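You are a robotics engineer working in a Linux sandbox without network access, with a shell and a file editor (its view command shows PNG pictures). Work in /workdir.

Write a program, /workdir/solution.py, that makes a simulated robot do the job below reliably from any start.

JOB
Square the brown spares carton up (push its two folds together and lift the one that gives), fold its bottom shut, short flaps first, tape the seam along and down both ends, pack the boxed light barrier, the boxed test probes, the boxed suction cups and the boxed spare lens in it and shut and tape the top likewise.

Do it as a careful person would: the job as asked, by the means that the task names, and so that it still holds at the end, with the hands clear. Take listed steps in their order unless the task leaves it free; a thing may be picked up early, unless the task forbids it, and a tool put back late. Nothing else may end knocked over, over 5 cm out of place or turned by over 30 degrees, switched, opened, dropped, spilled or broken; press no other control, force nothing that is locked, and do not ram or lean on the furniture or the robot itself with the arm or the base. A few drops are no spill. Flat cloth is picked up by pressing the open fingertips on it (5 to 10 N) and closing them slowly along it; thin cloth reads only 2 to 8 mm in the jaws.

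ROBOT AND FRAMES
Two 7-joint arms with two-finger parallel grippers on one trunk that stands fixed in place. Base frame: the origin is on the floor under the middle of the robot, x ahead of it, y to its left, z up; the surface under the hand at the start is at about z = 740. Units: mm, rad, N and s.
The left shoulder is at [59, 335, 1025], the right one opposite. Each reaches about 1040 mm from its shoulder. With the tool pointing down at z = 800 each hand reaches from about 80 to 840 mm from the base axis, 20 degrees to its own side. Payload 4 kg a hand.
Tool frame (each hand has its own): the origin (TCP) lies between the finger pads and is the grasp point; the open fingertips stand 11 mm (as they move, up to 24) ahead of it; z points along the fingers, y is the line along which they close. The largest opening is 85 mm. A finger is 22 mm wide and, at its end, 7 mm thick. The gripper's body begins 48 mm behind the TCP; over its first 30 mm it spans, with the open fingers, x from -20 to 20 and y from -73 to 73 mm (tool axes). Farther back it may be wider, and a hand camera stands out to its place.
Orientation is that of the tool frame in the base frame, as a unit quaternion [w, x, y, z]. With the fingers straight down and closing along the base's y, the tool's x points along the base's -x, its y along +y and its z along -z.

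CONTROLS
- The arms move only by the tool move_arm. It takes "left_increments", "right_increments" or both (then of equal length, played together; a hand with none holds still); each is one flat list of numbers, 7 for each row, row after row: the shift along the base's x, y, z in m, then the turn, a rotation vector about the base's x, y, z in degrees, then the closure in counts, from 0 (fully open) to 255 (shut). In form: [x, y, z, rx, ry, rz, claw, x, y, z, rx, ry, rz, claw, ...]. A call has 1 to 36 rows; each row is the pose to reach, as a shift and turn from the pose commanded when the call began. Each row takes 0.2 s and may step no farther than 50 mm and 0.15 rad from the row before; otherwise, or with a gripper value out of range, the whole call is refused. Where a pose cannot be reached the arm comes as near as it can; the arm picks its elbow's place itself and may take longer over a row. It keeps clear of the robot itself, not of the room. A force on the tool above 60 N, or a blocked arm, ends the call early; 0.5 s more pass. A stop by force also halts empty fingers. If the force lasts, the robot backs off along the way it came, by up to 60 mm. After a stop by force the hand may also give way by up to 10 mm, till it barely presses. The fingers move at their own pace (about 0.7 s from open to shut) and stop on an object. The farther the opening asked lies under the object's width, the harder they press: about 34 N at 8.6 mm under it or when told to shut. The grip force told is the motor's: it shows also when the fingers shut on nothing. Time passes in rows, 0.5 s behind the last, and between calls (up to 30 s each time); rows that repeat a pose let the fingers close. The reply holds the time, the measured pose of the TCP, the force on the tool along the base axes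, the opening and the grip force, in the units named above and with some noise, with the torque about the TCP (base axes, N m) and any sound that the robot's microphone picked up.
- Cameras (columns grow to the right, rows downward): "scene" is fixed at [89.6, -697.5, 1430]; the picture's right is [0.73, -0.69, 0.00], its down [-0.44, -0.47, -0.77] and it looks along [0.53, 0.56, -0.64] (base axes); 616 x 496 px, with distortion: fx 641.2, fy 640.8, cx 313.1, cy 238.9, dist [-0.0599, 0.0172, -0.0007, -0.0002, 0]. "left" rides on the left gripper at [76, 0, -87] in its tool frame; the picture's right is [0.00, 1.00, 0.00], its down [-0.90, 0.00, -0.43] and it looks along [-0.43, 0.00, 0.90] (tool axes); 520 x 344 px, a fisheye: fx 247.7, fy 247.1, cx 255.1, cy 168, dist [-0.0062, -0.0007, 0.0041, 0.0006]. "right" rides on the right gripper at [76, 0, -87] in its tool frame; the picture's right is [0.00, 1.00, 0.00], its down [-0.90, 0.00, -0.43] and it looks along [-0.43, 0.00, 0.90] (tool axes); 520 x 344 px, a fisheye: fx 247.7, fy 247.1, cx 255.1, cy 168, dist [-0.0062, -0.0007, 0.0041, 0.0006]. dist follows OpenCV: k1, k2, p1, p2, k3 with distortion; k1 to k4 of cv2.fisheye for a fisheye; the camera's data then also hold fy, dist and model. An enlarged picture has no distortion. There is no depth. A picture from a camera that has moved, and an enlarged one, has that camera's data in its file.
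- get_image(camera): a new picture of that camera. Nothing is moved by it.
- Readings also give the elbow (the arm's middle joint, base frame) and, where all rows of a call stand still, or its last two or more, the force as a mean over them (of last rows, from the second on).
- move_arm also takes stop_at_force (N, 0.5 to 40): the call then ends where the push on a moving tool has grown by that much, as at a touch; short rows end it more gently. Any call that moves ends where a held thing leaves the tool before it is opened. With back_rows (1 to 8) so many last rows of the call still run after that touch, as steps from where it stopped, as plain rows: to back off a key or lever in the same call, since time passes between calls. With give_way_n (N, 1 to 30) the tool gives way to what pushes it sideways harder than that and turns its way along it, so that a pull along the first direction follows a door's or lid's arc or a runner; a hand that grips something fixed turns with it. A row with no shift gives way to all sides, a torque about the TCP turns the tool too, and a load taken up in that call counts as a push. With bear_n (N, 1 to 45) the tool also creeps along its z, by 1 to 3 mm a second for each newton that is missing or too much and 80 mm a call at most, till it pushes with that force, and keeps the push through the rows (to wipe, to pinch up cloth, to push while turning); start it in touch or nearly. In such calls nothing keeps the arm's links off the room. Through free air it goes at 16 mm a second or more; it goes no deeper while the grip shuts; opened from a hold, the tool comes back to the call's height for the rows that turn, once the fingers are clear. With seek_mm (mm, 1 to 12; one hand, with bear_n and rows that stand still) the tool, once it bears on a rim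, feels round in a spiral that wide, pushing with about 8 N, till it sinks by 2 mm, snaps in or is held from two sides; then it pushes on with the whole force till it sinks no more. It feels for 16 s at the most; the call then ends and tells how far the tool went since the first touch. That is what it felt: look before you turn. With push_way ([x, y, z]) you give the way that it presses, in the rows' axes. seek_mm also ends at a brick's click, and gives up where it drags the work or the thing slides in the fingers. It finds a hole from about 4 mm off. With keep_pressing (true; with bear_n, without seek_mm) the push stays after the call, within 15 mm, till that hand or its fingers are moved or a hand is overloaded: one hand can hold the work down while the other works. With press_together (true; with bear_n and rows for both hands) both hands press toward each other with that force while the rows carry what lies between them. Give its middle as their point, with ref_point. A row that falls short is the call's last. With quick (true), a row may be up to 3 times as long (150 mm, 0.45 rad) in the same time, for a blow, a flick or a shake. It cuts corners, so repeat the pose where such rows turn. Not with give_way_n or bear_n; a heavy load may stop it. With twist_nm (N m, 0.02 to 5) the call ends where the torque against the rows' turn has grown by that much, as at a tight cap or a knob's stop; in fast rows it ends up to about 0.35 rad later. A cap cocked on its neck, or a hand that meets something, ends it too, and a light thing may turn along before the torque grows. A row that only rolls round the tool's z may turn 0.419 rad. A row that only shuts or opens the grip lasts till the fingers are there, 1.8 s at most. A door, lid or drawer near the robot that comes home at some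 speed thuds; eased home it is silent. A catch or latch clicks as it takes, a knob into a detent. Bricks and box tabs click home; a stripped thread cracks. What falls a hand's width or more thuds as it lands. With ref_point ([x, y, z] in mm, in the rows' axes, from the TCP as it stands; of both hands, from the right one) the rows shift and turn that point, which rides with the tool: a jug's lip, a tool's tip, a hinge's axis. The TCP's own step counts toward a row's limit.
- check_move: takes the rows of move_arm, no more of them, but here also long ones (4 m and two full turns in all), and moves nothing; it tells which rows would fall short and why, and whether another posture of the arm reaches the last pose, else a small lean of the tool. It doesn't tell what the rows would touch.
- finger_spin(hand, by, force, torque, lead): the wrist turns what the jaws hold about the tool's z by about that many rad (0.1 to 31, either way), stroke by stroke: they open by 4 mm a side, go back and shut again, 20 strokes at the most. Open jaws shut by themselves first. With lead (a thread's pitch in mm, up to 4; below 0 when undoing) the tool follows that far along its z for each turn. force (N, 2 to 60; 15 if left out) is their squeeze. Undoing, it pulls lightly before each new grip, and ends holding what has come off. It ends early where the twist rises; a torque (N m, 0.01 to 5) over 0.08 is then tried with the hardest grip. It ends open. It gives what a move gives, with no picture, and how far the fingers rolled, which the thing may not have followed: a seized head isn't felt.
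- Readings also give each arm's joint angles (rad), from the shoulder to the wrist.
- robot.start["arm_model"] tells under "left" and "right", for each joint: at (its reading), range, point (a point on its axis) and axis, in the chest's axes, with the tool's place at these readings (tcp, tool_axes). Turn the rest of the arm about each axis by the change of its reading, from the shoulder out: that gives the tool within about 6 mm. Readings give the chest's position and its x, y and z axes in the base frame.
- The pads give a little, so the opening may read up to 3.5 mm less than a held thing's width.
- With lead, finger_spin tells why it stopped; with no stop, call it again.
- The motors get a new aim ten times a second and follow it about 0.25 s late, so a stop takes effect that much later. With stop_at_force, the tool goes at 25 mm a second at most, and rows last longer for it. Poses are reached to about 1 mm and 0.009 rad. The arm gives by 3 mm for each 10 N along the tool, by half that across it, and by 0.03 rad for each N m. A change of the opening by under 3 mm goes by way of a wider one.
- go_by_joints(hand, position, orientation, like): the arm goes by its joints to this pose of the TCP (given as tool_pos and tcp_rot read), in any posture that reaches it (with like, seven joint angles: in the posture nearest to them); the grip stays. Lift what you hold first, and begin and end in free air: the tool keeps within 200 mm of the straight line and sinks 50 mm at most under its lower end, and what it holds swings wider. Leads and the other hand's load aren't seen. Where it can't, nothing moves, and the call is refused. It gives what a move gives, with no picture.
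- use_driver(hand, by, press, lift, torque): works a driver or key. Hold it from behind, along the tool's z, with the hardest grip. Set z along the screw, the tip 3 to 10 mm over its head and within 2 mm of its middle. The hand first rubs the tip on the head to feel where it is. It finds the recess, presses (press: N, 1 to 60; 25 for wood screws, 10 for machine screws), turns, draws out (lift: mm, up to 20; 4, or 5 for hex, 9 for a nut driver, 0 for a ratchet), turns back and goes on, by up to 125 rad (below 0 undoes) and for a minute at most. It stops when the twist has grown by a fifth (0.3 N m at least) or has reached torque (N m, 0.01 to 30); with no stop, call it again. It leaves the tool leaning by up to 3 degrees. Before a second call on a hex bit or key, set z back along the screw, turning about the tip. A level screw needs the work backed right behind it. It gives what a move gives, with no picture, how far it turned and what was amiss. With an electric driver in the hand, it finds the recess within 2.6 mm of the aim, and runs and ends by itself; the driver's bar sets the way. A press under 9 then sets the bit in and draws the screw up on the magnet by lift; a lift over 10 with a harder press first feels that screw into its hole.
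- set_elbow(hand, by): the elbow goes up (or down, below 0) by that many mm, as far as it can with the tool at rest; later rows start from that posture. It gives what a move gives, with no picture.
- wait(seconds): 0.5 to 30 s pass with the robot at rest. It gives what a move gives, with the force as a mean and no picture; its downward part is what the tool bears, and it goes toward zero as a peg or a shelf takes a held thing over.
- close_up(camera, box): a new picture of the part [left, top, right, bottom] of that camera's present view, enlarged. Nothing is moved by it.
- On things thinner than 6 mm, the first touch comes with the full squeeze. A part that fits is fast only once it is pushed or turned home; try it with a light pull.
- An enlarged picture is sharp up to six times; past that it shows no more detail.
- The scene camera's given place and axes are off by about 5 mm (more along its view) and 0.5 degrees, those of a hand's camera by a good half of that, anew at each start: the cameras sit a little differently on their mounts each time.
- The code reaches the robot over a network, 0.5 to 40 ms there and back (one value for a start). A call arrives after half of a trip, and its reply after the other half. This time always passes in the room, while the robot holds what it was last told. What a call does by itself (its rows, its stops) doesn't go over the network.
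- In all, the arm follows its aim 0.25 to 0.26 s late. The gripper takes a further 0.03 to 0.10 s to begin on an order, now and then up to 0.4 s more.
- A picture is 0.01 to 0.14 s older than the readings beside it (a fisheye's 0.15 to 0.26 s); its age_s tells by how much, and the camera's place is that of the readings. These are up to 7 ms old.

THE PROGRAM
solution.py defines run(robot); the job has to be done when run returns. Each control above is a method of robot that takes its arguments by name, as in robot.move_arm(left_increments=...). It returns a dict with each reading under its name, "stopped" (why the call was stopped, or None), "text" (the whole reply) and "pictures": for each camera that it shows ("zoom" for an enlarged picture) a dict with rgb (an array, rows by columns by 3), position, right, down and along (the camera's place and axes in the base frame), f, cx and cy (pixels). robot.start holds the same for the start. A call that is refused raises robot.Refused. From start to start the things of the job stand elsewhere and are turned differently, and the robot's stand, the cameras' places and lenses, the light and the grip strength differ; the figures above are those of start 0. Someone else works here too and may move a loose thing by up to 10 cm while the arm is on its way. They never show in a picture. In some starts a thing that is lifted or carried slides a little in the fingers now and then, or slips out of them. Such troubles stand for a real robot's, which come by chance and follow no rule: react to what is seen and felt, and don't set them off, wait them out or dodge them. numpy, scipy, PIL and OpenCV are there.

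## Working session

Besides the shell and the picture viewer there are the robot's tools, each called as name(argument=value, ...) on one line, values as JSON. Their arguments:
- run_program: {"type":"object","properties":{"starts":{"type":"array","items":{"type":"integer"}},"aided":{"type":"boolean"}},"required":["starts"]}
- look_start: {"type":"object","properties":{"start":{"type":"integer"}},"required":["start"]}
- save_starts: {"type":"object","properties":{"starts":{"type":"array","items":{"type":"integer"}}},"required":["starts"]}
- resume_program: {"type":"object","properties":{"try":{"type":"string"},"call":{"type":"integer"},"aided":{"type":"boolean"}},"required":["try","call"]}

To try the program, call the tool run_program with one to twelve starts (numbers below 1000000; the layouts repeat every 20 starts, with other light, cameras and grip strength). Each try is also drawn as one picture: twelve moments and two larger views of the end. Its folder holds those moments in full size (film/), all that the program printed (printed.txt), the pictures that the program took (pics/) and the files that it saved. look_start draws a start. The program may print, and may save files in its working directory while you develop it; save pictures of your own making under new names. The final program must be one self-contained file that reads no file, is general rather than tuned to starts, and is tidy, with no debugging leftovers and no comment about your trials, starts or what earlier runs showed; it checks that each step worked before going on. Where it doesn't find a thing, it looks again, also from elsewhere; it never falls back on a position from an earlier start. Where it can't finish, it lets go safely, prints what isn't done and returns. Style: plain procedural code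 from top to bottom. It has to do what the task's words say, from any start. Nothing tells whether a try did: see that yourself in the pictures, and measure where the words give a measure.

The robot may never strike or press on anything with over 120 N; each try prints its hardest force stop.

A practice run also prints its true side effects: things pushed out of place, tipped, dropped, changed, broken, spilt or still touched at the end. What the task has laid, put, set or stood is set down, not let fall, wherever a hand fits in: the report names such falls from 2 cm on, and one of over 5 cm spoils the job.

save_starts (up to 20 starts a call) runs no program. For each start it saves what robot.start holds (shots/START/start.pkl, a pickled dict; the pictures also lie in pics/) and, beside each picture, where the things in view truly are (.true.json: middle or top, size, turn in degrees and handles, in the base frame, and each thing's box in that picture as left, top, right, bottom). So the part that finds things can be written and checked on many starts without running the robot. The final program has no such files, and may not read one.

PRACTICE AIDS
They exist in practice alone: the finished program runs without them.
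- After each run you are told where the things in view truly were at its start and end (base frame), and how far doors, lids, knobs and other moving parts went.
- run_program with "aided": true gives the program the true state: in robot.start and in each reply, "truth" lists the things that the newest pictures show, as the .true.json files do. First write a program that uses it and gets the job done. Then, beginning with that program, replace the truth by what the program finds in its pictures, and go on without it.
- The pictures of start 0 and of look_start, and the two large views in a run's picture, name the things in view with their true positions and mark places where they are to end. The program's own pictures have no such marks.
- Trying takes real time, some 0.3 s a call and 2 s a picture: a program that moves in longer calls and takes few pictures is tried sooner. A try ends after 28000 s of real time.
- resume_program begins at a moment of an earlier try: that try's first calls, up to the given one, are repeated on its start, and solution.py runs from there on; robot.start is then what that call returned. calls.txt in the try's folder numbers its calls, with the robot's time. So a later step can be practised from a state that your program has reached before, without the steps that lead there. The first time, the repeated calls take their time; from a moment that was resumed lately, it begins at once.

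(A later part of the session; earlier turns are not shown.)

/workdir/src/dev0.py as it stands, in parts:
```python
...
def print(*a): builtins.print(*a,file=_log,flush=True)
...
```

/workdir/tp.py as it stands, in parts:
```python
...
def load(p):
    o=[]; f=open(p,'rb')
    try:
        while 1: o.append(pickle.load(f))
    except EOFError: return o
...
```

```bash
cd /workdir && sed -n 520,806p prog/c_steps.py; cat prog/z_dev.py; cat prog/x1.py prog/x2.py
```

```text
    set_opening("right", 85)
    left, right = left_on_short(0, 25), right_on_short(0, 20)
    fly(carton @ at(0, 30, 110) @ left, carton @ at(z=70) @ right)
    for hand in HANDS:
        raise_elbow(hand)
    stages = [(angle, min(angle, 49)) for angle in sweep(0, 95, 7)]
    stages += [(95, angle) for angle in sweep(49, 97, 7)[1:]]
    move([left] + [left_on_short(angle) for angle, _ in stages],
         [right] + [right_on_short(angle) for _, angle in stages], carton, step=[30] + [9] * len(stages))
    state('shorts')  #dev
    expect(l=85, r=85)  #dev
    set_opening("left", 64)
    move([at(0, 10, 25) @ left_on_short(95), at(0, 70, 45) @ left_on_short(95)], frame=carton, step=[10, 30])


def fold_long_flaps(carton):
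    """Folds the long flaps over the held short ones, and leaves the left hand holding them down."""
    set_opening("left", 50)
    move([left_pinching(0, 70), left_pinching(0, 30), left_pinching(0)], frame=carton, step=[45, 30, 10])
    grip("left", 0)
    state('pinched')  #dev
    move([left_pinching(angle) for angle in sweep(0, 52, 6)[1:]], frame=carton)
    state('52')  #dev
    expect(b=45)  #dev

    near = right_on_long(0, 20)
    path = [np.linalg.inv(carton) @ at(z=95) @ rig.aim["right"], at(z=40) @ near, near]
    path += [right_on_long(angle) for angle in sweep(0, 100, 6)]
    move(right=path, frame=carton, step=[25, 45, 45] + [8] * (len(path) - 3))
    state('near')  #dev

    move([left_pinching(angle) for angle in (46, 40, 34)], frame=carton)
    grip("left", 28)
    move(left_pinching(32, 60), frame=carton, step=12)
    set_opening("left", 55)
    path = [at(z=50) @ left_pinching(32, 60), at(z=30) @ left_on_long(20, 20), left_on_long(20, 20)]
    path += [left_on_long(angle) for angle in sweep(20, 97, 6)] + [at(z=-7) @ left_on_long(97)]
    move(path, frame=carton, step=[45] * 3 + [8] * (len(path) - 3))
    state('shut')  #dev
    move(right=[at(z=30) @ right_on_long(100), at(0, -60, 170) @ right_on_long(100)], frame=carton, step=[10, 45])
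    state('held')  #dev
    expect(b=80, f=80)  #dev


def shut(middle):
    """Folds the flaps of the upper end, with the carton's middle at a height over the table."""
    carton = bench.carton
    dev.end = 'b' if middle > 100 else 't'  #dev
    look_down_on_carton(middle + 121)
    fold_short_flaps(carton.pose @ at(z=middle))
    carton.shape, carton.form = half_shut_carton(middle), ()
    move(carton.pose @ eye((0, 0, middle + 10), 380, Y, (0, -1, -1)))
    if not refit(snapshot("left"), carton):
        raise Failure("the short flaps are not down")
    fold_long_flaps(carton.pose @ at(z=middle))
    carton.shape, carton.form = standing_carton(middle + LID), (90,)
    move(right=carton.pose @ eye((0, -30, middle + LID), 260, X))
    if not refit(snapshot("right"), carton):
        raise Failure("the long flaps are not down")


# ---------------------------------------------------------------- taping

# The gun's frame: x from the handle to the roller, y to the blade's side, z up as it lies.
ROLLER = np.array([141.5, -50.5, 29])
GUN_GRASP = at(-55, -17, 31) @ aimed((sin(42), 0, -cos(42)), -X)
GUN_OUTLINE = [block(140, 26, 0, -85, -17), block(112, 112, 0, 35, 10), block(80, 80, 0, 115, -25)]


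def holds_gun():
    return 17 < opening("right") < 27


def look_at_gun():
    set_opening("right", 85)
    locate("right", bench.gun, lambda pose: pose @ eye((-35, 0, 50), 240, -Y))


def handy_place(pose):
    """The nearest free place for the gun at which the right arm can take it without folding up."""
    hand = [block(70, 40, 0, -175, -17), block(50, 130, 0, -95, -17)]
    changes = sorted(np.mgrid[0:150:10, 0:-50:-10, 0:35:5].reshape(3, -1).T, key=lambda change: abs(change) @ (1, 1, 3))
    for x, y, yaw in changes:
        place = at(x, y) @ pose @ at(35, 10) @ turn(Z, yaw) @ at(-35, -10)
        if (np.linalg.norm(from_shoulder("right", place @ GUN_GRASP)) > 272
                and bench.free[filled([placed(place, part) for part in GUN_OUTLINE + hand]) > 0].all()):
            log('   handy', x, y, yaw)  #dev
            return place
    raise Failure("there is no room to take the tape gun")


def drag_gun(goal):
    """Takes the gun's handle from above and slides the gun to a pose."""
    grasp = at(-60, -17, 31) @ aimed(-Z, X)
    start = bench.gun.pose
    set_opening("right", 52)
    fly(right=at(z=70) @ start @ grasp)
    move(right=[at(z=25) @ start @ grasp, start @ grasp], step=[25, 10])
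    grip("right", 0)
    if holds_gun():
        move(right=[at(z=1) @ pose @ grasp for pose in (start, goal)], step=12, swing=0.05)
        bench.gun.pose = goal
    grip("right", 52)
    move(right=at(z=70) @ rig.aim["right"], step=25)
    state('dragged')  #dev


def take_gun():
    gun = bench.gun
    park("right")
    look_at_gun()
    bench.gun_home = gun.pose
    for _ in range(4):
        if np.linalg.norm(from_shoulder("right", gun.pose @ GUN_GRASP)) < 260:
            drag_gun(handy_place(gun.pose))
        else:
            grasp = gun.pose @ GUN_GRASP
            set_opening("right", 52)
            travel(right=at(z=130) @ grasp)
            raise_elbow("right")
            move(right=[at(z=25) @ grasp, grasp], step=[45, 10])
            grip("right", 0)
            if holds_gun():
                bench.held["right"] = gun
                move(right=[at(z=40) @ grasp, at(z=250) @ grasp], step=[10, 45])
                state('gun up', 'right'); joints()  #dev
                return
            grip("right", 52)
        look_at_gun()
    raise Failure("the tape gun can't be picked up")


def return_gun():
    gun = bench.gun
    grasp = gun.pose @ GUN_GRASP
    move(right=[at(z=250) @ grasp, at(z=25) @ grasp], step=[45, 30])
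    move(right=at(z=-8) @ grasp, step=5, touch=5)
    grip("right", 52)
    del bench.held["right"]
    move(right=[at(z=40) @ rig.aim["right"], at(z=130) @ rig.aim["right"]], step=[15, 45])
    state('gun back'); joints()  #dev
    for _ in range(3):
        look_at_gun()
        if apart(gun.pose, bench.gun_home) < 20 and abs(wrapped(heading(gun.pose) - heading(bench.gun_home))) < 10:
            return
        drag_gun(bench.gun_home)


def rolling(along, height, lean):
    """The tool's pose with the roller's axle at a place on the seam's plane; a positive lean trails."""
    upright = rotated(np.c_[-Z, -Y, -X])
    return at(0, along, height) @ turn(X, lean) @ upright @ at(*-ROLLER) @ GUN_GRASP


def roll(carton, poses, **options):
    """Moves the gun while the left hand holds the carton."""
    loosen("left")
    move(np.linalg.inv(carton) @ rig.aim["left"] @ at(z=1), poses, carton, **options)


def start_tape(carton, weight):
    """Sticks the tape's end on the right wall; returns the carton's frame as felt there."""
    for lean in (55, 35, 62, 20, 45):
        roll(carton, [rolling(-125, 0, lean)] + [rolling(-107, 0, lean)] * 3, step=[20, 5, 5, 5])
        carton = press("right", carton[:3, 1], 6.5, 0.8, weight) @ carton
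        rig.sounds = []
        dev.heard = 0  #dev
        roll(carton, rolling(-107, 30, lean), step=5)
        state('start %d' % lean)  #dev
        if "rip" in rig.sounds:
            return carton
        move(right=rolling(-125, 30, lean), frame=carton, step=9)
    raise Failure("the tape does not stick")


def tape_over_top(carton, weight):
    """Rolls over the first edge to the middle of the seam; returns the carton's frame as felt on top."""
    path = [rolling(-108, 50, 45)]
    for angle in sweep(0, 90, 7):
        radius = np.interp(angle, [0, 30, 90], [7, 12, 12])
        path.append(rolling(-103 - radius * cos(angle), LID + radius * sin(angle), 45 - angle * 2 / 3))
    roll(carton, path + [rolling(-95, LID + 7, -15)] * 3, step=10)
    state('corner')  #dev
    carton = press("right", -Z, 9, 0.5, weight) @ carton
    rig.sounds = []
    dev.heard = 0  #dev
    roll(carton, rolling(15, LID + 7, -10), step=9)
    state('middle')  #dev
    if "rip" not in rig.sounds:
        raise Failure("the tape has come off")
    return carton


def steadying(lift):
    """The left hand behind the gun, reaching over the carton from its far side."""
    return at(40, -15, LID + lift) @ turn(Z, -40) @ from_left(55) @ at(-11, 0, -20)


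def change_hold(carton):
    """The left hand lets the gun pass and takes hold behind it, with its elbow out of the right arm's way."""
    hold = np.linalg.inv(carton) @ rig.aim["left"]
    loosen("left")
    move([at(z=27) @ hold, at(40, 70, 47) @ hold, at(110, 145) @ steadying(60)], frame=carton, step=[8, 30, 45])
    set_opening("left", 56)
    go_by_joints("left", rig.aim["left"], 55)
    move(right=rolling(85, LID + 7, -30), frame=carton, step=9)
    move([steadying(25), steadying(-12)], frame=carton, step=[45, 7])
    state('steady'); joints()  #dev
    raise_elbow("right")
    state('raised'); joints()  #dev


def tape_last_wall(carton, weight):
    """Feels where the roller leaves the top, rolls down the left wall and cuts the tape there."""
    carton = press("right", -Z, 9, 0.5, weight) @ carton
    for along in range(96, 140, 4):
        move(right=[rolling(along, LID + 7, -33)] * 3, frame=carton)
        log('   edge', along, force('right') - weight)  #dev
        if (force("right") - weight)[2] < 3.5:
            break
    else:
        raise Failure("the carton's edge is not felt")
    carton = carton @ at(0, along - 112, 0)
    path = [rolling(103 + radius * sin(angle), LID + radius * cos(angle), lean)
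            for angle, radius, lean in ((55, 10, -42), (72, 8, -48), (90, 5, -52))]
    roll(carton, path + [rolling(107, 0, -52)], step=5, swing=0.08)
    state('last wall')  #dev
    for lean in (-40, -30, -20, -10, 0):
        blade = 25 * cos(lean) + 11.5 * sin(lean)
        roll(carton, rolling(103 + max(blade, 12) - 5, 0, lean), step=5, swing=0.06)
        state('cut %d' % lean)  #dev
        if "snap" in rig.sounds:
            break
    roll(carton, [at(0, 30, 10) @ np.linalg.inv(carton) @ rig.aim["right"], rolling(160, 130, -20)], step=[8, 30])


def run_tape(carton):
    """Runs one strip up the right end, along the seam and down the left end, and cuts it."""
    move(right=rolling(-190, 90, 45), frame=carton)
    go_by_joints("right", rig.aim["right"], 8)
    move(right=[rolling(-135, 0, 45)] * 4, frame=carton)
    weight = force("right")
    felt = tape_over_top(start_tape(carton, weight), weight)
    log('   felt', spot(felt) - spot(carton), weight)  #dev
    change_hold(felt)
    tape_last_wall(felt, weight)
    loosen("left")
    move([steadying(25), at(110, 245) @ steadying(200)], frame=carton, step=[8, 45])
    state('free', 'scene')  #dev
    move(right=rolling(-190, 130, 40), frame=carton)
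    joints('via')  #dev
    raise_elbow("right")
    joints('raised')  #dev


def tape(middle):
    take_gun()
    run_tape(bench.carton.pose @ at(z=middle))
    return_gun()
    park("left", "right")
    view = look_down_on_carton(middle + LID)
    log('   tape share', share_of(view, "orange", block(20, 190, middle + LID), bench.carton.pose))  #dev
    dev_ends(middle)  #dev


# ---------------------------------------------------------------- the job

def run(robot):
    connect(robot)
    steps = [("find the things", find_things),
             ("square the carton up", square_up),
             ("fold the bottom shut", lambda: shut(UPSIDE_DOWN)),
             ("tape the bottom", lambda: tape(UPSIDE_DOWN)),
             ("turn the carton over", turn_over),
             ("pack the boxes", pack),
             ("fold the top shut", lambda: shut(UPRIGHT)),
             ("tape the top", lambda: tape(UPRIGHT))]
    for index, (name, step) in enumerate(steps):
        try:
            log('STEP', name)  #dev
            step()
        except (Failure, robot.Refused) as trouble:
            state('FAILED', 'scene'); joints(str(trouble)[:200])  #dev
            print(f"Stopped: {trouble}. Not done: {', '.join(name for name, _ in steps[index:])}.")
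            return
    park(*HANDS)
    print("The carton is packed, shut and taped.")


import pickle, glob, builtins, time
from PIL import Image
np.set_printoptions(precision=1, suppress=True, linewidth=220)
_log = open('log.txt', 'w'); _calls = open('calls.pkl', 'wb')
dev = SimpleNamespace(n=0, truth={}, fresh=[], pics=True, heard=0, end='b', fits=[], npic=2)
def log(*a): builtins.print(*a, file=_log, flush=True)
class Counted:
    def __init__(s, r): s.r = r; s.Refused = r.Refused; s.start = r.start
    def __getattr__(s, k):
        def f(**kw):
            dev.n += 1
            r = getattr(s.r, k)(**kw)
            pickle.dump((dev.n, k, kw, {a: b for a, b in r.items() if a not in ('pictures',)}), _calls); _calls.flush()
            if r.get('truth') and k == 'get_image':
                dev.fresh = r['truth']; dev.truth.update({t['name']: t for t in r['truth']})
            return r
        return f
def ab(n): return ''.join(w[0] for w in n[20:].replace(' flap', '').split())
def state(tag, cam=None):
    s = ''
    if cam: rig.robot.get_image(camera=cam)
    if dev.aided and tag in dev.tags:
        if cam != 'scene': rig.robot.get_image(camera='scene')
        c = dev.truth.get('brown spares carton') or {}
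        s = '%s %s %s %s' % ([int(v) for v in c.get('centre', [])], c.get('yaw'), c.get('tilt'), ' '.join(sorted('%s=%.0f' % (ab(t['name']), t['now']) for t in dev.fresh if 'now' in t and 'carton' in t['name'] and abs(t['now']) > 2 and ab(t['name']) not in ('bw', 'rw'))))
    else: dev.fresh = []
    snd = rig.sounds[dev.heard:]; dev.heard = len(rig.sounds)
    log('%-9s t%.0f #%d' % (tag, rig.reply['clock'], dev.n), s, 'F', force('left'), force('right'), 'w %.0f %.0f' % (opening('left'), opening('right')), {k: snd.count(k) for k in set(snd)} or '')
dev.tags = ('45', '95', 'shorts', '52', 'held', 'free', 'FAILED')
def joints(tag=''):
    log('   q', tag, *[np.degrees(rig.reply[h + '_joint angles']).round().astype(int) for h in HANDS])
def expect(**least):
    for t in dev.fresh:
        k = ab(t['name'])
        if 'now' in t and k[1:] == dev.end and t['now'] < least.get(k[0], -99): log('   UNEXPECTED', k, t['now'])
def dev_fit(thing, found, view):
    s = ''; t = dev.truth.get({'tape gun': 'red tape gun', 'carton': 'brown spares carton'}.get(thing.name, thing.name))
    if t and view is not None and not any(f['name'] == t['name'] for f in dev.fresh): t = None
    if t:
        c, yaw, per = np.array(t['centre'][:2]), t['yaw'], 90
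        if thing.name == 'carton':
            th = dev.truth.get('brown spares carton left wall', {'now': 90})['now']; P = found.pose
            yaw = heading(P) + wrapped(yaw - heading(P), 90); M = at(*c, 0) @ turn(Z, yaw)
            if t['tilt'] < 45: cands = [placed(M, (0, s_ * 70 * cos(th), 0))[:2] for s_ in (1, -1)]
            else: cands = [placed(M, (s_ * 71.5, -70 * cos(th), 0))[:2] for s_ in (1, -1)]
            c = min(cands, key=lambda p: np.linalg.norm(p - spot(P)[:2])); s = ' th %.0f' % th
        s = 'err %s %.1f' % (spot(found.pose)[:2] - c, wrapped(heading(found.pose) - yaw, per)) + s
    log('   fit t%.0f %s' % (rig.reply['clock'], thing.name[-9:]), spot(found.pose)[:2].round(), '%.1f' % heading(found.pose), np.array(found.form) if len(found.form) else '', 'q%.2f' % found.quality, s)
    if view is not None:
        dev.fits.append(dict(name=thing.name, given=list(view.picture['position']), position=view.position, parts=thing.shape(*found.form), pose=found.pose, guess=thing.pose, q=found.quality, colour=thing.colour))
        pickle.dump(dev.fits, open('fits.pkl', 'wb'))
def dev_map(area):
    o = np.zeros(area.shape + (3,), np.uint8); o[bench.free > 0] = 0, 110, 120; o[area > 0] += np.uint8([90, 0, 0])
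    for t in (*bench.boxes, bench.gun): o[footprint(t) > 0] = dict(blue=(0, 0, 255), yellow=(255, 255, 0), green=(0, 255, 0), white=(255, 255, 255), red=(255, 0, 0))[t.colour]
    Image.fromarray(o.transpose(1, 0, 2)[::-1, ::-1]).save('map.png')
def variant(n):
    import fcntl
    with open('/workdir/variant.cnt', 'r+') as f:
        fcntl.flock(f, fcntl.LOCK_EX); k = int(f.read() or 0); f.seek(0); f.write(str(k + 1)); f.truncate()
    log('VARIANT', k % n); return k % n
def dev_ends(middle):
    K = bench.carton.pose
    park('right'); set_opening('left', 85); go_to_look(left=K @ eye((0, 103, middle + 20), 300, Y, (0, -1, -1))); snapshot('left'); park('left')
    look_down_on_carton(middle + LID)
_run = run
def run(robot):
    dev.aided = bool(robot.start.get('truth')); dev.truth = {t['name']: t for t in robot.start.get('truth') or []}
    _run(Counted(robot))

def run(robot):
    dev.aided = False
    connect(Counted(robot))
    move(**{hand: at(z=1130 - spot(rig.aim[hand])[2]) @ rig.aim[hand] for hand in HANDS})
    untwist('right'); park('left'); move(at(400, 420, 1120) @ aimed(-Z, Y))
    gun = at(439, -566, 740) @ turn(Z, 10); K = at(467, -210, 861.5) @ turn(Z, 18.3)
    def go(p, tag):
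        for row in rows_between(rig.aim, {'right': p}, 135, .42): move(right=row['right'])
        joints(tag)
    fly(right=gun @ eye((-35, 0, 50), 240, -Y)); joints('look')
    travel(right=at(z=130) @ gun @ GUN_GRASP); joints('pre'); raise_elbow('right'); joints('raised')
    go(at(z=250) @ gun @ GUN_GRASP, 'up')
    for p in [(-190, 90, 45), (-110, 0, 45), (-108, 50, 45), (-97, LID + 7, -15), (15, LID + 7, -10), (92, LID + 7, -30)]: go(K @ rolling(*p), str(p))
    raise_elbow('right'); joints('raised')
    for p in [(108, LID, -52), (107, 0, -52), (120, 0, -20), (160, 130, -20)]: go(K @ rolling(*p), str(p))
    go(at(z=250) @ gun @ GUN_GRASP, 'up')
    raise_elbow('right'); joints('raised')
    go(at(z=130) @ gun @ GUN_GRASP, 'low')
    raise_elbow('right', -60); joints('lowered')
    raise_elbow('right', -60); joints('lowered')
def overhead(carton, height):
    set_opening("right", 85)
    travel(right=at(-35, 0, height - spot(carton)[2]) @ aimed(-Z, X), frame=carton)
    state('look', 'right')
def run(robot):
    fresh(robot, 28); dev.box = [200, 40, 520, 298]; mid = at(470, -190, 861.5); goal = at(450, -190, 861.5) @ turn(Z, 20)
    carry(mid, goal, (0, 0, 10), skew=6); joints(); leave_ends(goal)
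    overhead(goal, 1120)
    K = true_carton(1, 861.5); mark('standing', K=K)
    fold_flaps(K); joints()
    K = true_carton(1, 861.5); mark('held', K=K)
    gun = at(439, -566, 769) @ turn(Z, 10)
    take_gun(gun); joints(); mark('gun', K=K, gun=gun)
    tape(K); joints()
    return_gun(gun); mark('taped', K=K, gun=gun)
```

```bash
cd /workdir && cat prog/b_vision.py; cat tp.py; cat res.sh sum.sh; ls runs | tail -30
```

```text
# ---------------------------------------------------------------- seeing

# A thing's frame lies on the table under its middle. Its shape is a list of convex parts.
MAP_CORNER, MAP_CELLS, CELL = np.array([100.0, -840.0]), (200, 340), 4.0
FINGER_ROW = 185


def block(length, width, height, x=0.0, y=0.0, bottom=0.0):
    return np.array([(x + a * length / 2, y + b * width / 2, z)
                     for a in (-1, 1) for b in (-1, 1) for z in (bottom, height)])


def colour_masks(rgb):
    """Tells the pixels apart by their colour, taking the teal table as the reference."""
    red, green, blue = np.log(cv2.GaussianBlur(np.float32(rgb), (0, 0), 0.6) + 4).transpose(2, 0, 1)
    red, blue, light = red - green, blue - green, green - 5.1
    teal = (red < -0.25) & (abs(blue) < 0.14) & (light > -1)
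    if teal.sum() > 3000:
        red, blue, light = [layer - np.median(layer[teal]) for layer in (red, blue, light)]
        red -= 0.42
    grey = (abs(red) < 0.17) & (abs(blue) < 0.13)
    dark = (grey & (light < -0.55)) | (light < -2.3)
    dark[FINGER_ROW:] |= grown(grown(dark[FINGER_ROW:], -2), 11) > 0
    orange = (red > 0.25) & (blue < -0.6) & (light > -0.9)
    masks = {"table": (red < -0.22) & (abs(blue) < 0.15),
             "brown": (red > 0.04) & (red > -0.3 * blue) & (red - blue > 0.25) & ~orange,
             "orange": orange,
             "red": (red > 0.55) & (blue > -0.4),
             "print": (red > 0.36) & (blue > -0.35),
             "blue": blue > 0.18,
             "yellow": (blue < -0.35) & (red > -0.14) & (red < -0.3 * blue),
             "green": (blue < -0.2) & (red < -0.14),
             "white": grey,
             "seen": True}
    return {name: mask & ~dark for name, mask in masks.items()}


def view_of(hand, picture):
    axes = np.array([picture["right"], picture["down"], picture["along"]])
    position = np.array(picture["position"]) + measured(hand)[:3, :3] @ rig.camera_error[hand]
    return SimpleNamespace(picture=picture, axes=axes, position=position, masks=colour_masks(picture["rgb"]))


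def from_above(view, names, height, corner=MAP_CORNER, cells=MAP_CELLS, cell=CELL):
    """Colour masks of a fisheye's view as maps of a level plane: columns along x, rows along y."""
    xs, ys = np.meshgrid(*[corner[axis] + cell * np.arange(cells[axis]) for axis in (0, 1)])
    rays = (np.stack([xs, ys, np.full_like(xs, height)], -1) - view.position) @ view.axes.T
    radius = np.hypot(rays[..., 0], rays[..., 1]) + 1e-9
    angle = np.minimum(np.arctan2(radius, rays[..., 2]), 1.4)
    picture = view.picture
    scale = angle * np.polyval([*picture["dist"][::-1], 1], angle ** 2) / radius
    columns = np.float32(picture["f"] * scale * rays[..., 0] + picture["cx"])
    rows = np.float32(picture["fy"] * scale * rays[..., 1] + picture["cy"])
    return [cv2.remap(np.float32(view.masks[name]), columns, rows, cv2.INTER_LINEAR) for name in names]


def steepness(view):
    """A map of how steeply a view looks down on the table, 1 at the most."""
    offsets = map_points(np.ones(MAP_CELLS[::-1])) - view.position[:2]
    drop = view.position[2] - TABLE
    return (drop / np.hypot(drop, np.hypot(*offsets.T))).reshape(MAP_CELLS[::-1])


def map_points(mask):
    return MAP_CORNER + CELL * np.argwhere(mask)[:, ::-1]


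def filled(outlines, corner=MAP_CORNER, cells=MAP_CELLS, cell=CELL):
    """A map on which the convex hulls of some sets of points are filled."""
    canvas = np.zeros(cells[::-1], np.uint8)
    for points in outlines:
        hull = cv2.convexHull(np.int32(np.round((points[:, :2] - corner) / cell * 16)))
        cv2.fillConvexPoly(canvas, hull, 1, shift=4)
    return canvas


def grown(mask, cells):
    size = 2 * abs(int(cells)) + 1
    disc = cv2.getStructuringElement(cv2.MORPH_ELLIPSE, (size, size))
    return (cv2.dilate if cells > 0 else cv2.erode)(np.uint8(mask), disc)


def search(views, colour, parts, region):
    """The pose within a region of the map at which a thing's outline matches its colour best."""
    height = TABLE + max(part[:, 2].max() for part in parts)
    own, table, seen = np.sum([np.float32(steepness(view) ** 8) * from_above(view, (colour, "table", "seen"), height)
                               for view in views], axis=0)
    own, table = own / np.maximum(seen, 0.005), table / np.maximum(seen, 0.005)
    reach = int(max(np.hypot(part[:, 0], part[:, 1]).max() for part in parts) / CELL) + 6
    best, pose = -1.0, None
    for yaw in range(-180, 180, 10):
        inside = filled([placed(turn(Z, yaw), part) for part in parts], -reach * CELL, (2 * reach + 1,) * 2)
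        around = grown(inside, 6) - grown(inside, 1)
        match = (cv2.filter2D(own, -1, np.float32(inside / inside.sum() - around / around.sum()))
                 * cv2.filter2D(table, -1, np.float32(around / around.sum())) * region)
        row, column = np.unravel_index(match.argmax(), match.shape)
        if match[row, column] > best:
            best, pose = match[row, column], at(*(MAP_CORNER + CELL * np.array([column, row])), TABLE) @ turn(Z, yaw)
    return pose


def fit(view, colour, shape, guess, form=()):
    """Fits a thing's silhouette to a view, starting from a guess at its pose.

    shape gives the thing's parts; its arguments, if any, are fitted too, starting from form.
    The answer's quality, from 0 to 1, tells how well the silhouette's edge follows the colour's.
    """
    height = TABLE + max(part[:, 2].max() for part in shape(*form))

    def pose_at(values):
        return at(*values[:2]) @ guess @ turn(Z, values[2])

    def silhouette(values):
        rays = [placed(pose_at(values), part) - view.position for part in shape(*values[3:])]
        return [view.position + ray * (height - view.position[2]) / ray[:, 2:] for ray in rays]

    values = np.array([0.0, 0.0, 0.0, *form])
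    extent = np.vstack(silhouette(values))[:, :2]
    cell = max(np.ptp(extent, axis=0).max() / 300, 0.5)
    window = extent.min(0) - 60, tuple(np.int32((np.ptp(extent, axis=0) + 120) / cell)), cell
    own, table, seen = from_above(view, (colour, "table", "seen"), height, *window)
    weight = own - table - 0.25 * (seen - own - table)
    for spread in (10, 2):
        values = minimize(lambda values: -cv2.sumElems(weight * filled(silhouette(values), *window))[0], values,
                          method="Nelder-Mead",
                          options={"initial_simplex": np.r_[[values], values + spread * np.eye(len(values))],
                                   "xatol": 0.15, "fatol": np.inf}).x
    inside = filled(silhouette(values), *window)
    near, far = np.array([0.008, 0.033]) * np.linalg.norm(spot(guess) - view.position) / cell
    inner, outer = grown(inside, -near) - grown(inside, -far), grown(inside, far) - grown(inside, near)
    quality = (own * inner).sum() / max((seen * inner).sum(), 0.6 * inner.sum(), 1) - (own * outer).sum() / max(outer.sum(), 1)
    return SimpleNamespace(pose=pose_at(values), form=values[3:], quality=quality, score=(weight * inside).sum() * cell ** 2)


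def share_of(view, colour, part, pose):
    """How much of a part's top shows a colour."""
    window = spot(pose)[:2] - 200, (200, 200), 2.0
    mask, = from_above(view, [colour], spot(pose)[2] + part[:, 2].max(), *window)
    return mask[filled([placed(pose, part)], *window) > 0].mean()


def flat_carton():
    return [block(241, 337, 8)]


def lying_carton(angle):
    """The carton on a long wall, its short walls at an angle to the table."""
    return [np.r_[block(242, 205, 0, y=70 * cos(angle)),
                  block(242, 205, 0, y=-70 * cos(angle)) + (6 + 140 * abs(sin(angle))) * Z]]


def standing_carton(height):
    def shape(angle):
        return [np.vstack([block(0, 205, height, side * 72.5 * sin(angle), side * 70 * cos(angle)) for side in (1, -1)])]
    return shape


def half_shut_carton(middle):
    """The standing carton with its short flaps down and its long flaps up."""
    return lambda: [block(145, 205, middle + 49), *[block(3, 198, middle + 121, side * 71) for side in (1, -1)]]


def tape_gun():
    """The gun's red parts: the hub of its roll, and its handle."""
    hub = np.array([(35.5 + 35.5 * cos(angle), 10.8 + 35.5 * sin(angle), 55) for angle in range(0, 360, 15)])
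    return [hub, block(128, 21, 42, -88, -17, 16)]


# ---------------------------------------------------------------- finding things

CAMERA = at(76, 0, -87) @ turn(Y, -11.5)


def eye(point, distance, camera, gaze=-Z):
    """The tool's pose that has a point in the middle of the view that the fingers leave free."""
    return at(*point) @ aimed(gaze, camera) @ at(z=-distance) @ np.linalg.inv(CAMERA)


def go_to_look(**goals):
    """Takes hands as near to their viewpoints as they come."""
    try:
        fly(**{hand: within_reach(hand, goal) for hand, goal in goals.items()})
    except OutOfReach:
        pass


def snapshot(hand):
    take_reply(rig.robot.wait(seconds=0.5))
    return view_of(hand, rig.robot.get_image(camera=hand)["pictures"][hand])


def survey(hands, shift=0):
    """Views of the table from high above."""
    views = []
    for hand in hands:
        set_opening(hand, 85)
    for x, tilt in ((390, 0), (530, 25)):
        go_to_look(**{hand: at(x, (170 if hand == "left" else -400) + shift, 1130) @ turn(Y, -tilt) @ aimed(-Z, X)
                      for hand in hands})
        views += [snapshot(hand) for hand in hands]
    return views


def refit(view, thing):
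    """Updates a thing's pose from a view if it is seen well there."""
    found = fit(view, thing.colour, thing.shape, thing.pose, thing.form)
    dev_fit(thing, found, view)  #dev
    if found.quality > 0.5:
        thing.pose, thing.form = found.pose, found.form
    return found.quality > 0.5


def seek(views, thing):
    """Sets a thing's pose to its best match in some views; of two like ends, the one nearer its old turn."""
    pose = search(views, thing.colour, thing.shape(*thing.form), bench.region)
    reversed_ = thing is not bench.gun and abs(wrapped(heading(pose) - heading(thing.pose))) > 90
    thing.pose = pose @ turn(Z, 180 * reversed_)


def locate(hand, thing, viewpoint):
    """Looks at a thing from a viewpoint, a function of its pose, until it is seen where it was expected."""
    shifts = [0, -150 * side_of(hand), 100 * side_of(hand)]
    for _ in range(7):
        go_to_look(**{hand: viewpoint(thing.pose)})
        view, expected = snapshot(hand), thing.pose
        if not refit(view, thing):
            seek([view], thing)
            if not refit(view, thing):
                if not shifts:
                    break
                thing.pose = expected
                seek(survey([hand], shifts.pop(0)), thing)
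                continue
        if apart(thing.pose, expected) < 25 and abs(wrapped(heading(thing.pose) - heading(expected))) < 15:
            return view
    raise Failure(f"the {thing.name} is not found")


def calibrate(hand, thing):
    """Finds how far a hand's camera sits from its given place by looking at one thing from two sides."""
    top = max(part[:, 2].max() for part in thing.shape()) * Z
    for _ in range(3):
        equations, places = [], []
        for camera in (-Y, Y):
            locate(hand, thing, lambda pose: eye(spot(pose) + top, 240, camera))
            equations.append(np.c_[np.eye(2), -measured(hand)[:2, :2]])
            places.append(spot(thing.pose)[:2])
        error = np.linalg.lstsq(np.vstack(equations), np.hstack(places), rcond=None)[0][2:]
        log('   calibrated', hand, error)  #dev
        if np.abs(error).max() < 10:
            rig.camera_error[hand] = np.r_[error, 0]
            return
# usage: tp.py rundir first last : the roller in the true carton's frame, call by call
import sys,pickle
exec(open('/workdir/u.py').read()); exec(open('/workdir/prog/c_steps.py').read())
np.set_printoptions(precision=1,suppress=True,linewidth=200)
def load(p):
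    o=[]; f=open(p,'rb')
    try:
        while 1: o.append(pickle.load(f))
    except EOFError: return o
def pose_of(r,h):
    w,x,y,z=r[h+'_tcp_rot']; return at(*r[h+'_tool_pos'])@rotated(Rotation.from_quat([x,y,z,w]).as_matrix())
def frame_of(truth):
    c=[t for t in truth if t['name']=='brown spares carton']
    if not c or c[0]['tilt']<80: return
    c=c[0]; yaw=wrapped(c['yaw']-10,90)+10; up=c['centre'][2]>830
    return at(*c['centre'][:2],740+(121.5 if up else 54))@turn(Z,yaw)@at(71.5 if up else -71.5,0,0)
if __name__=='__main__':
  C=load(sys.argv[1]+'/calls.pkl'); K=None
  for n,k,kw,r in C:
    if r.get('truth') and k=='get_image':
        k2=frame_of(r['truth'])
        if k2 is not None:
            K=k2
            if int(sys.argv[2])<=n<=int(sys.argv[3]): print(n,'carton',spot(K),'%.1f'%heading(K))
    if int(sys.argv[2])<=n<=int(sys.argv[3]) and 'right_tcp_rot' in r and k!='get_image':
        G=np.linalg.inv(K)@pose_of(r,'right')@np.linalg.inv(GUN_GRASP); p=placed(G,ROLLER); lean=np.degrees(np.arctan2(G[1,0],-G[2,0]))
        snd=''.join(l[6:] for l in r['text'].splitlines() if l.startswith('heard:'))
        print(n,k[:4],'roller %.0f %.1f %.1f lean %.0f'%(*p,lean),'F',K[:3,:3].T@(np.array(r['right_wrist_force'])+(0,0,4.2)),'w%.1f'%r['right_grip_width'],'L',placed(np.linalg.inv(K)@pose_of(r,'left'),(11,0,20)).round(),(K[:3,:3].T@r['left_wrist_force']).round(),snd)
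#!/bin/bash
# usage: [R=run] [S=start] [T=tail] [G=grep] res.sh [npics cols scale] : logs of a run (default the last)
cd /workdir; n=${R:+$(printf %03d $R)}; n=${n:-$(ls runs | tail -1 | cut -c1-3)}
for d in $(ls -d runs/${n}_start${S:-*}); do
echo "=== $d $(date +%T) $(tail -1 $d/calls.txt)"; cat $d/log.txt 2>/dev/null | grep -E "${G:-.}" | tail -n ${T:-200} | sed -E 's/ +/ /g; s/\[ /[/g' | cut -c1-${W:-200}; tail -n 1 $d/printed.txt | cut -c1-300
done
[ -n "$1" ] && ./mont.py v/a.png ${2:-3} ${3:-0.8} $(ls $d/pics/*.png | tail -$1)
true
#!/bin/bash
# usage: [R=run] [S=start] [T=tail] [G=grep] sum.sh : logs without the routine lines
cd /workdir; n=${R:+$(printf %03d $R)}; n=${n:-$(ls runs | tail -1 | cut -c1-3)}
for d in $(ls -d runs/${n}_start${S:-*}); do
echo "=== $d $(date +%T) $(tail -1 $d/calls.txt)"
grep -vE "q9.00|as much as was asked|^   (print|room|press|calibrated|touch)|^(pressed|gripped|put down|squeezed|down|pinched|near|shut|alone) |fit .* q(0.[7-9]|1.0)" $d/log.txt | grep -E "${G:-.}" | tail -n ${T:-200} | sed -E 's/ +/ /g; s/\[ /[/g; s/approached as far as the arm can: //; s/\(1 is at the shoulder\)//; s/the commanded pose is now the measured one//; s/([0-9])\.[0-9]([] ])/\1\2/g; s/([0-9])\.([] ])/\1\2/g' | cut -c1-${W:-170}
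grep -v "^The carton" $d/printed.txt | tail -n 1 | cut -c1-150
done
039_start4
039_start44
039_start64
040_start21
040_start24
040_start26
040_start34
041_start21
041_start24
041_start26
041_start34
042_start21
043_start34
044_start24
045_start34
046_start21
046_start24
046_start26
046_start34
047_start21
048_start21
048_start24
048_start26
048_start34
049_start4
050_start24
050_start41
050_start42
050_start48
050_start54
```

```bash
cd /workdir && ls runs/050_start42 runs/050_start42/film | head -40; cat runs/050_start42/printed.txt; python3 tp.py runs/050_start42 140 200; python3 - <<'E'
import pickle
f=open('/workdir/runs/050_start42/calls.pkl','rb'); o=[]
try:
    while 1: o.append(pickle.load(f))
except EOFError: pass
for n,k,kw,r in o:
    if k=='get_image' and n>190 and n<215:
        print(n,kw); 
        for t in r.get('truth') or []: print('  ',{a:b for a,b in t.items() if a not in ('box',)})
        break
E
cat u.py
```

```text
runs/050_start42:
calls.pkl
calls.txt
film
film.png
fits.pkl
log.txt
map.png
pics
printed.txt
solution.py

runs/050_start42/film:
00_0s.png
01_36s.png
02_84s.png
03_120s.png
04_165s.png
05_217s.png
06_325s.png
07_442s.png
08_553s.png
09_619s.png
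10_722s.png
11_806s.png
The carton is packed, shut and taped.
140 move roller -39 -136.2 -90.1 lean 36 F [-0.6 -0.8  4.3] w85.1 L [-5. 65. 51.] [-2.  1. 15.] 
141 wait roller -38 -135.8 -89.7 lean 37 F [0.2 0.6 4.2] w85.1 L [-5. 65. 51.] [-1.  1. 14.] 
142 carton [ 463.1 -204.5  861.5] 15.0
143 move roller 51 -331.2 -53.3 lean -22 F [0.3 0.5 3.5] w52.3 L [-5. 65. 51.] [-1.  2. 14.] 
144 move roller 81 -371.2 37.5 lean -90 F [ 0.1 -0.7  4.4] w52.3 L [-5. 65. 51.] [-1.  2. 15.] 
145 set_ roller 81 -371.7 37.6 lean -90 F [-0.1 -0.2  4.3] w52.3 L [-5. 65. 51.] [-1.  2. 16.] 
146 move roller 80 -370.9 -91.7 lean -92 F [-0.7  0.4  4. ] w52.3 L [-5. 65. 51.] [-2.  1. 16.] 
147 move roller 80 -370.1 -91.6 lean -92 F [-0.2 -0.1  4.8] w21.9 L [-5. 65. 51.] [-1.  1. 15.] 
148 move roller 80 -370.5 156.6 lean -85 F [ 0.  -0.2  0. ] w21.9 L [-5. 65. 51.] [-1.  1. 16.] 
149 carton [ 463.1 -204.5  861.5] 15.0
150 move roller -0 -191.0 89.9 lean 45 F [ 0.1 -0.4 -0.5] w21.9 L [-5. 65. 51.] [-2.  1. 14.] 
151 go_b roller 1 -191.0 90.2 lean 45 F [-0.3  0.7  0.1] w21.9 L [-5. 65. 51.] [-1.  1. 15.] 
152 move roller -2 -135.4 0.2 lean 45 F [-0.4  0.1  0. ] w21.9 L [-5. 65. 51.] [-1.  1. 14.] 
153 move roller 1 -117.3 -3.2 lean 54 F [ 0.1 -9.3  0.6] w21.9 L [-5. 65. 51.] [-2.  2. 15.] 
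154 move roller 1 -117.1 -3.4 lean 54 F [ 0.3 -5.6  0.1] w21.9 L [-5. 65. 51.] [-1.  3. 15.] 
155 move roller -0 -115.8 26.5 lean 54 F [-0.3 -5.3 -0.6] w21.9 L [-4. 65. 50.] [-1.  3. 14.]  rip
156 move roller -1 -102.9 62.5 lean -16 F [-0.4 -2.4  3. ] w21.9 L [-4. 63. 49.] [-2.  1. 15.]  rip, rip
157 move roller -0 -104.9 59.8 lean -17 F [-0.8 -3.6  3.3] w21.9 L [-4. 63. 49.] [-0.  1. 14.] 
158 move roller -0 -105.6 59.1 lean -17 F [-1.  -3.5  5.7] w21.9 L [-4. 63. 49.] [-0.  1. 14.] 
159 move roller 0 -106.8 58.1 lean -17 F [ 0.3 -4.3  7.1] w21.9 L [-4. 63. 49.] [-1. -0. 14.] 
160 move roller 4 2.3 64.5 lean -12 F [ 0.2 -1.9 19.4] w24.3 L [-4. 63. 49.] [-1.  4. 15.]  rip
161 move roller 6 7.1 64.2 lean -11 F [-0.3 -1.8 18.7] w22.1 L [150. 128. 106.] [-0.  0.  0.]  rip
162 go_b roller 6 7.5 64.2 lean -11 F [ 0.6 -1.4 18.4] w22.1 L [149. 127. 106.] [-0. -1. -1.] 
163 move roller 2 78.2 61.2 lean -32 F [-0.3 -1.1 12.2] w23.1 L [149. 127. 106.] [ 0. -0. -0.]  rip, rip
164 move roller -0 78.4 60.5 lean -32 F [-0.7 -0.4 10.8] w23.1 L [ 40. -19.  51.] [ 0.  4. 23.] 
165 set_ roller 1 78.5 60.4 lean -32 F [-0.  -0.4 14.2] w23.1 L [ 40. -19.  51.] [-0.  3. 22.] 
166 move roller 0 78.8 60.6 lean -31 F [ 0.4 -1.2 10.4] w23.1 L [ 40. -19.  51.] [-1.  3. 23.] 
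167 move roller -0 90.2 57.1 lean -34 F [ 1.5  0.3 14.3] w24.1 L [ 40. -19.  51.] [ 1.  4. 23.] 
168 move roller -0 93.9 56.7 lean -34 F [ 0.5 -1.4 13.2] w24.1 L [ 40. -19.  51.] [ 0.  3. 23.] 
169 move roller -0 96.8 56.9 lean -34 F [ 0.6 -1.4 13.6] w24.1 L [ 40. -19.  51.] [-1.  4. 22.]  rip
170 move roller -1 102.3 56.2 lean -34 F [ 0.  -1.8 13. ] w24.1 L [ 40. -19.  51.] [-0.  5. 22.] 
171 move roller -1 105.9 56.1 lean -34 F [-0.1 -1.5 12.7] w24.1 L [ 40. -19.  51.] [ 0.  3. 21.] 
172 move roller -1 109.3 56.0 lean -34 F [ 0.8 -1.3 13.5] w24.1 L [ 40. -19.  51.] [ 0.  4. 22.] 
173 move roller -1 114.0 56.1 lean -34 F [-0.2 -0.4 12.5] w24.1 L [ 40. -19.  51.] [ 1.  4. 22.]  rip
174 move roller -1 118.2 55.8 lean -33 F [ 0.5 -1.1 12.7] w24.1 L [ 40. -19.  51.] [ 1.  3. 22.] 
175 move roller -1 122.2 56.2 lean -34 F [ 1.1 -0.6 11.9] w24.1 L [ 40. -19.  51.] [-1.  3. 21.] 
176 move roller -2 134.5 47.9 lean -31 F [0.3 0.7 0.1] w22.1 L [ 40. -19.  51.] [ 1.  4. 23.] 
177 move roller -2 130.2 -16.0 lean -50 F [-0.7  4.   0.3] w22.1 L [ 40. -20.  51.] [ 1.  1. 21.] 
178 move roller -1 131.1 -12.8 lean -38 F [1.3 0.6 0.6] w22.1 L [ 40. -21.  50.] [-0.  2. 22.] 
179 move roller -2 142.9 -10.8 lean -28 F [0.7 6.9 3.8] w22.1 L [ 40. -22.  49.] [-0.  3. 22.] 
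180 move roller -1 148.0 -7.7 lean -17 F [0.5 8.  7.3] w22.1 L [ 38. -23.  48.] [ 1. -2. 22.] 
181 move roller -4 153.6 -5.6 lean -7 F [-3.7 11.9  9.6] w22.1 L [ 39. -24.  47.] [ 4. -4. 20.] 
182 move roller -3 166.4 3.9 lean 3 F [-3.8 21.6 23.2] w22.1 L [ 38. -28.  45.] [  1. -11.  17.]  snap
183 move roller -3 180.9 119.2 lean -19 F [ 0.6  0.6 -0.2] w22.1 L [ 36. -25.  46.] [-0. -5. 18.] 
184 move roller -2 180.9 119.2 lean -18 F [-0.3  0.4 -0.6] w22.1 L [149. 230. 253.] [ 0. -0. -0.] 
185 carton [ 469.6 -230.7  861.5] 19.0
186 move roller -10 -160.3 130.2 lean 41 F [0.1 0.3 0.1] w22.1 L [167. 245. 253.] [-1. -0.  1.] 
187 set_ roller -10 -160.1 130.4 lean 41 F [ 0.2 -0.5  0.2] w22.1 L [167. 245. 253.] [-0.  0. -1.] 
188 move roller 55 -350.7 -70.8 lean -86 F [ 1.2 -0.8 -0.2] w22.1 L [167. 245. 253.] [ 1. -0.  0.] 
189 move roller 55 -350.2 -92.6 lean -90 F [ 1.  -0.   0.6] w22.1 L [167. 245. 253.] [ 0. -1. -0.] 
190 move roller 55 -349.8 -93.8 lean -90 F [0.  0.1 4.1] w52.7 L [167. 245. 253.] [ 0.  0. -1.] 
191 move roller 55 -350.3 37.5 lean -90 F [-0.7 -1.1  4.3] w52.7 L [167. 245. 253.] [ 0. -0. -0.] 
192 move roller 54 -350.9 174.8 lean -89 F [-0.3  0.3  3.6] w85.5 L [167. 245. 253.] [ 0.  1. -0.] 
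193 move roller -6 -158.7 91.4 lean 50 F [-0.8 -0.7  4.4] w85.5 L [167. 245. 253.] [ 0. -0. -1.] 
194 move roller -48 -106.7 17.6 lean 36 F [ 0.2 -0.3  4.9] w85.5 L [167. 245. 253.] [-0. -1.  1.] 
195 move roller -48 -106.3 -92.5 lean 36 F [-0.7 -0.2  3.8] w85.5 L [167. 245. 253.] [ 1. -0.  0.] 
196 wait roller -48 -106.7 -92.3 lean 36 F [-0.1  0.7  4.2] w85.5 L [167. 245. 253.] [-0.  1. -0.] 
197 carton [ 469.6 -230.7  861.5] 19.0
198 move roller -49 -106.5 18.1 lean 36 F [-0.  -0.6  4.2] w85.5 L [167. 245. 253.] [-1. -0. -0.] 
199 move roller -231 -163.4 36.0 lean 9 F [ 0.1 -0.1  4.2] w85.5 L [163. 249. 254.] [-0. -1. -0.] 
200 move roller -257 -181.9 124.9 lean 20 F [0.7 0.6 5.3] w85.5 L [132. 507. 238.] [0. 1. 1.] 
197 {'camera': 'right'}
   {'name': 'brown spares carton', 'centre': [402.0, -254.0, 861.0], 'size': [200.0, 101.0, 4.0], 'yaw': -71.0, 'tilt': 90, 'foot_top_z': [811.0, 912.0]}
   {'name': 'boxed light barrier', 'centre': [567.0, 84.0, 756.0], 'size': [90.0, 46.0, 32.0], 'yaw': 161.0, 'tilt': 0, 'foot_top_z': [740.0, 772.0]}
   {'name': 'brown spares carton inside', 'top': [470.0, -231.0, 906.0], 'size': [188.0, 128.0], 'yaw': -71.0}
   {'name': 'boxed test probes', 'centre': [361.0, 150.0, 753.0], 'size': [70.0, 42.0, 26.0], 'yaw': 37.0, 'tilt': 0, 'foot_top_z': [740.0, 766.0]}
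   {'name': 'boxed suction cups', 'centre': [706.0, 23.0, 757.0], 'size': [80.0, 40.0, 34.0], 'yaw': -24.0, 'tilt': 0, 'foot_top_z': [740.0, 774.0]}
   {'name': 'boxed spare lens', 'centre': [502.0, 187.0, 760.0], 'size': [48.0, 66.0, 40.0], 'yaw': -48.0, 'tilt': 0, 'foot_top_z': [740.0, 780.0]}
   {'name': 'brown spares carton right wall', 'centre': [504.0, -328.0, 861.0], 'moves': 'turns', 'axis': [0.0, 0.0, 1.0], 'pivot': [437.0, -348.0, 861.0], 'now': 88.7, 'shut_open': [90.0, 0.0]}
   {'name': 'red tape gun', 'centre': [487.0, -517.0, 769.0], 'size': [307.0, 125.0, 58.0], 'yaw': 9.0, 'tilt': 0, 'foot_top_z': [740.0, 798.0], 'handles': [[398.0, -550.0, 769.0]]}
   {'name': 'brown spares carton right bottom flap', 'centre': [493.0, -294.0, 908.0], 'handles': [[463.0, -275.0, 908.0]], 'moves': 'turns', 'axis': [-0.95, -0.31, 0.0], 'pivot': [504.0, -328.0, 908.0], 'now': 90.0, 'shut_open': [90.0, 0.0]}
   {'name': 'brown spares carton right top flap', 'centre': [504.0, -328.0, 779.0], 'handles': [[504.0, -328.0, 752.0]], 'moves': 'turns', 'axis': [0.95, 0.31, 0.0], 'pivot': [504.0, -328.0, 815.0], 'now': -0.0, 'shut_open': [90.0, 0.0]}
   {'name': 'brown spares carton front bottom flap', 'centre': [436.0, -243.0, 912.0], 'handles': [[451.0, -203.0, 912.0]], 'moves': 'turns', 'axis': [-0.33, 0.94, 0.0], 'pivot': [402.0, -254.0, 912.0], 'now': 90.3, 'shut_open': [90.0, 0.0]}
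   {'name': 'brown spares carton back bottom flap', 'centre': [505.0, -222.0, 912.0], 'handles': [[490.0, -261.0, 912.0]], 'moves': 'turns', 'axis': [0.33, -0.94, 0.0], 'pivot': [539.0, -210.0, 912.0], 'now': 90.3, 'shut_open': [90.0, 0.0]}
   {'name': 'brown spares carton front top flap', 'centre': [402.0, -254.0, 775.0], 'handles': [[403.0, -254.0, 748.0]], 'moves': 'turns', 'axis': [0.33, -0.94, 0.0], 'pivot': [402.0, -254.0, 811.0], 'now': 0.5, 'shut_open': [90.0, 0.0]}
   {'name': 'brown spares carton back wall', 'centre': [539.0, -210.0, 861.0], 'moves': 'turns', 'axis': [0.0, 0.0, 1.0], 'pivot': [570.0, -305.0, 861.0], 'now': 91.3, 'shut_open': [90.0, 0.0]}
   {'name': 'brown tape roll', 'centre': [410.0, -710.0, 764.0], 'size': [108.0, 108.0, 48.0], 'yaw': -90.0, 'tilt': 0, 'foot_top_z': [740.0, 788.0]}
   {'name': 'brown spares carton left bottom flap', 'centre': [448.0, -170.0, 908.0], 'handles': [[478.0, -189.0, 908.0]], 'moves': 'turns', 'axis': [0.95, 0.31, 0.0], 'pivot': [437.0, -136.0, 908.0], 'now': 90.0, 'shut_open': [90.0, 0.0]}
# offline helpers on top of prog/
import os,json,glob,pickle,time
from PIL import Image
for f in ('a_core','b_vision'): exec(open(f'/workdir/prog/{f}.py').read())
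np.set_printoptions(precision=1,suppress=True,linewidth=200)
def loadpic(f):
    im=json.load(open(f[:-4]+'.json')); im['rgb']=np.array(Image.open(f).convert('RGB')); return im
def mkview(im,err=(0,0,0)):
    ax=np.array([im['right'],im['down'],im['along']])
    return SimpleNamespace(picture=im,axes=ax,position=np.array(im['position'])+err,masks=colour_masks(im['rgb']))
def proj(view,P):
    r=(np.asarray(P,float)-view.position)@view.axes.T; rad=np.hypot(r[:,0],r[:,1])+1e-9; a=np.arctan2(rad,r[:,2]); p=view.picture
    s=a*np.polyval([*p['dist'][::-1],1],a*a)/rad
    return np.c_[p['f']*s*r[:,0]+p['cx'],p['fy']*s*r[:,1]+p['cy']]
def draw(img,view,parts,pose,sc=1,col=(255,0,255)):
    for part in parts:
        P=placed(pose,part); h=P[:,2].max(); r=P-view.position; Q=view.position+r*(h-view.position[2])/r[:,2:]
        H=Q[cv2.convexHull(np.float32(Q[:,:2]),returnPoints=False).ravel()]
        D=np.vstack([np.linspace(a,b,12) for a,b in zip(H,np.roll(H,-1,0))])
        cv2.polylines(img,[np.int32(((proj(view,D)+.5)*sc-.5)*16)],True,col,1,cv2.LINE_AA,4)
def big(view,sc): return cv2.resize(view.picture['rgb'],None,fx=sc,fy=sc,interpolation=cv2.INTER_CUBIC)
def maskpic(view):
    o=np.zeros_like(view.picture['rgb']); o[view.masks['seen']]=90
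    for n,c in dict(table=(0,120,130),white=(255,255,255),brown=(150,100,50),red=(255,0,0),orange=(255,150,0),blue=(0,0,255),yellow=(255,255,0),green=(0,220,0)).items(): o[view.masks[n]]=c
    return o
def save(ims,cols=3,name='a'):
    h=max(i.shape[0] for i in ims); w=max(i.shape[1] for i in ims); W=np.zeros((h*((len(ims)+cols-1)//cols),w*cols,3),np.uint8)
    for k,i in enumerate(ims): W[k//cols*h:k//cols*h+i.shape[0],k%cols*w:k%cols*w+i.shape[1]]=i
    Image.fromarray(W).save(f'/workdir/v/{name}.png')
if os.path.exists('/workdir/v/a.png'): os.remove('/workdir/v/a.png')
```

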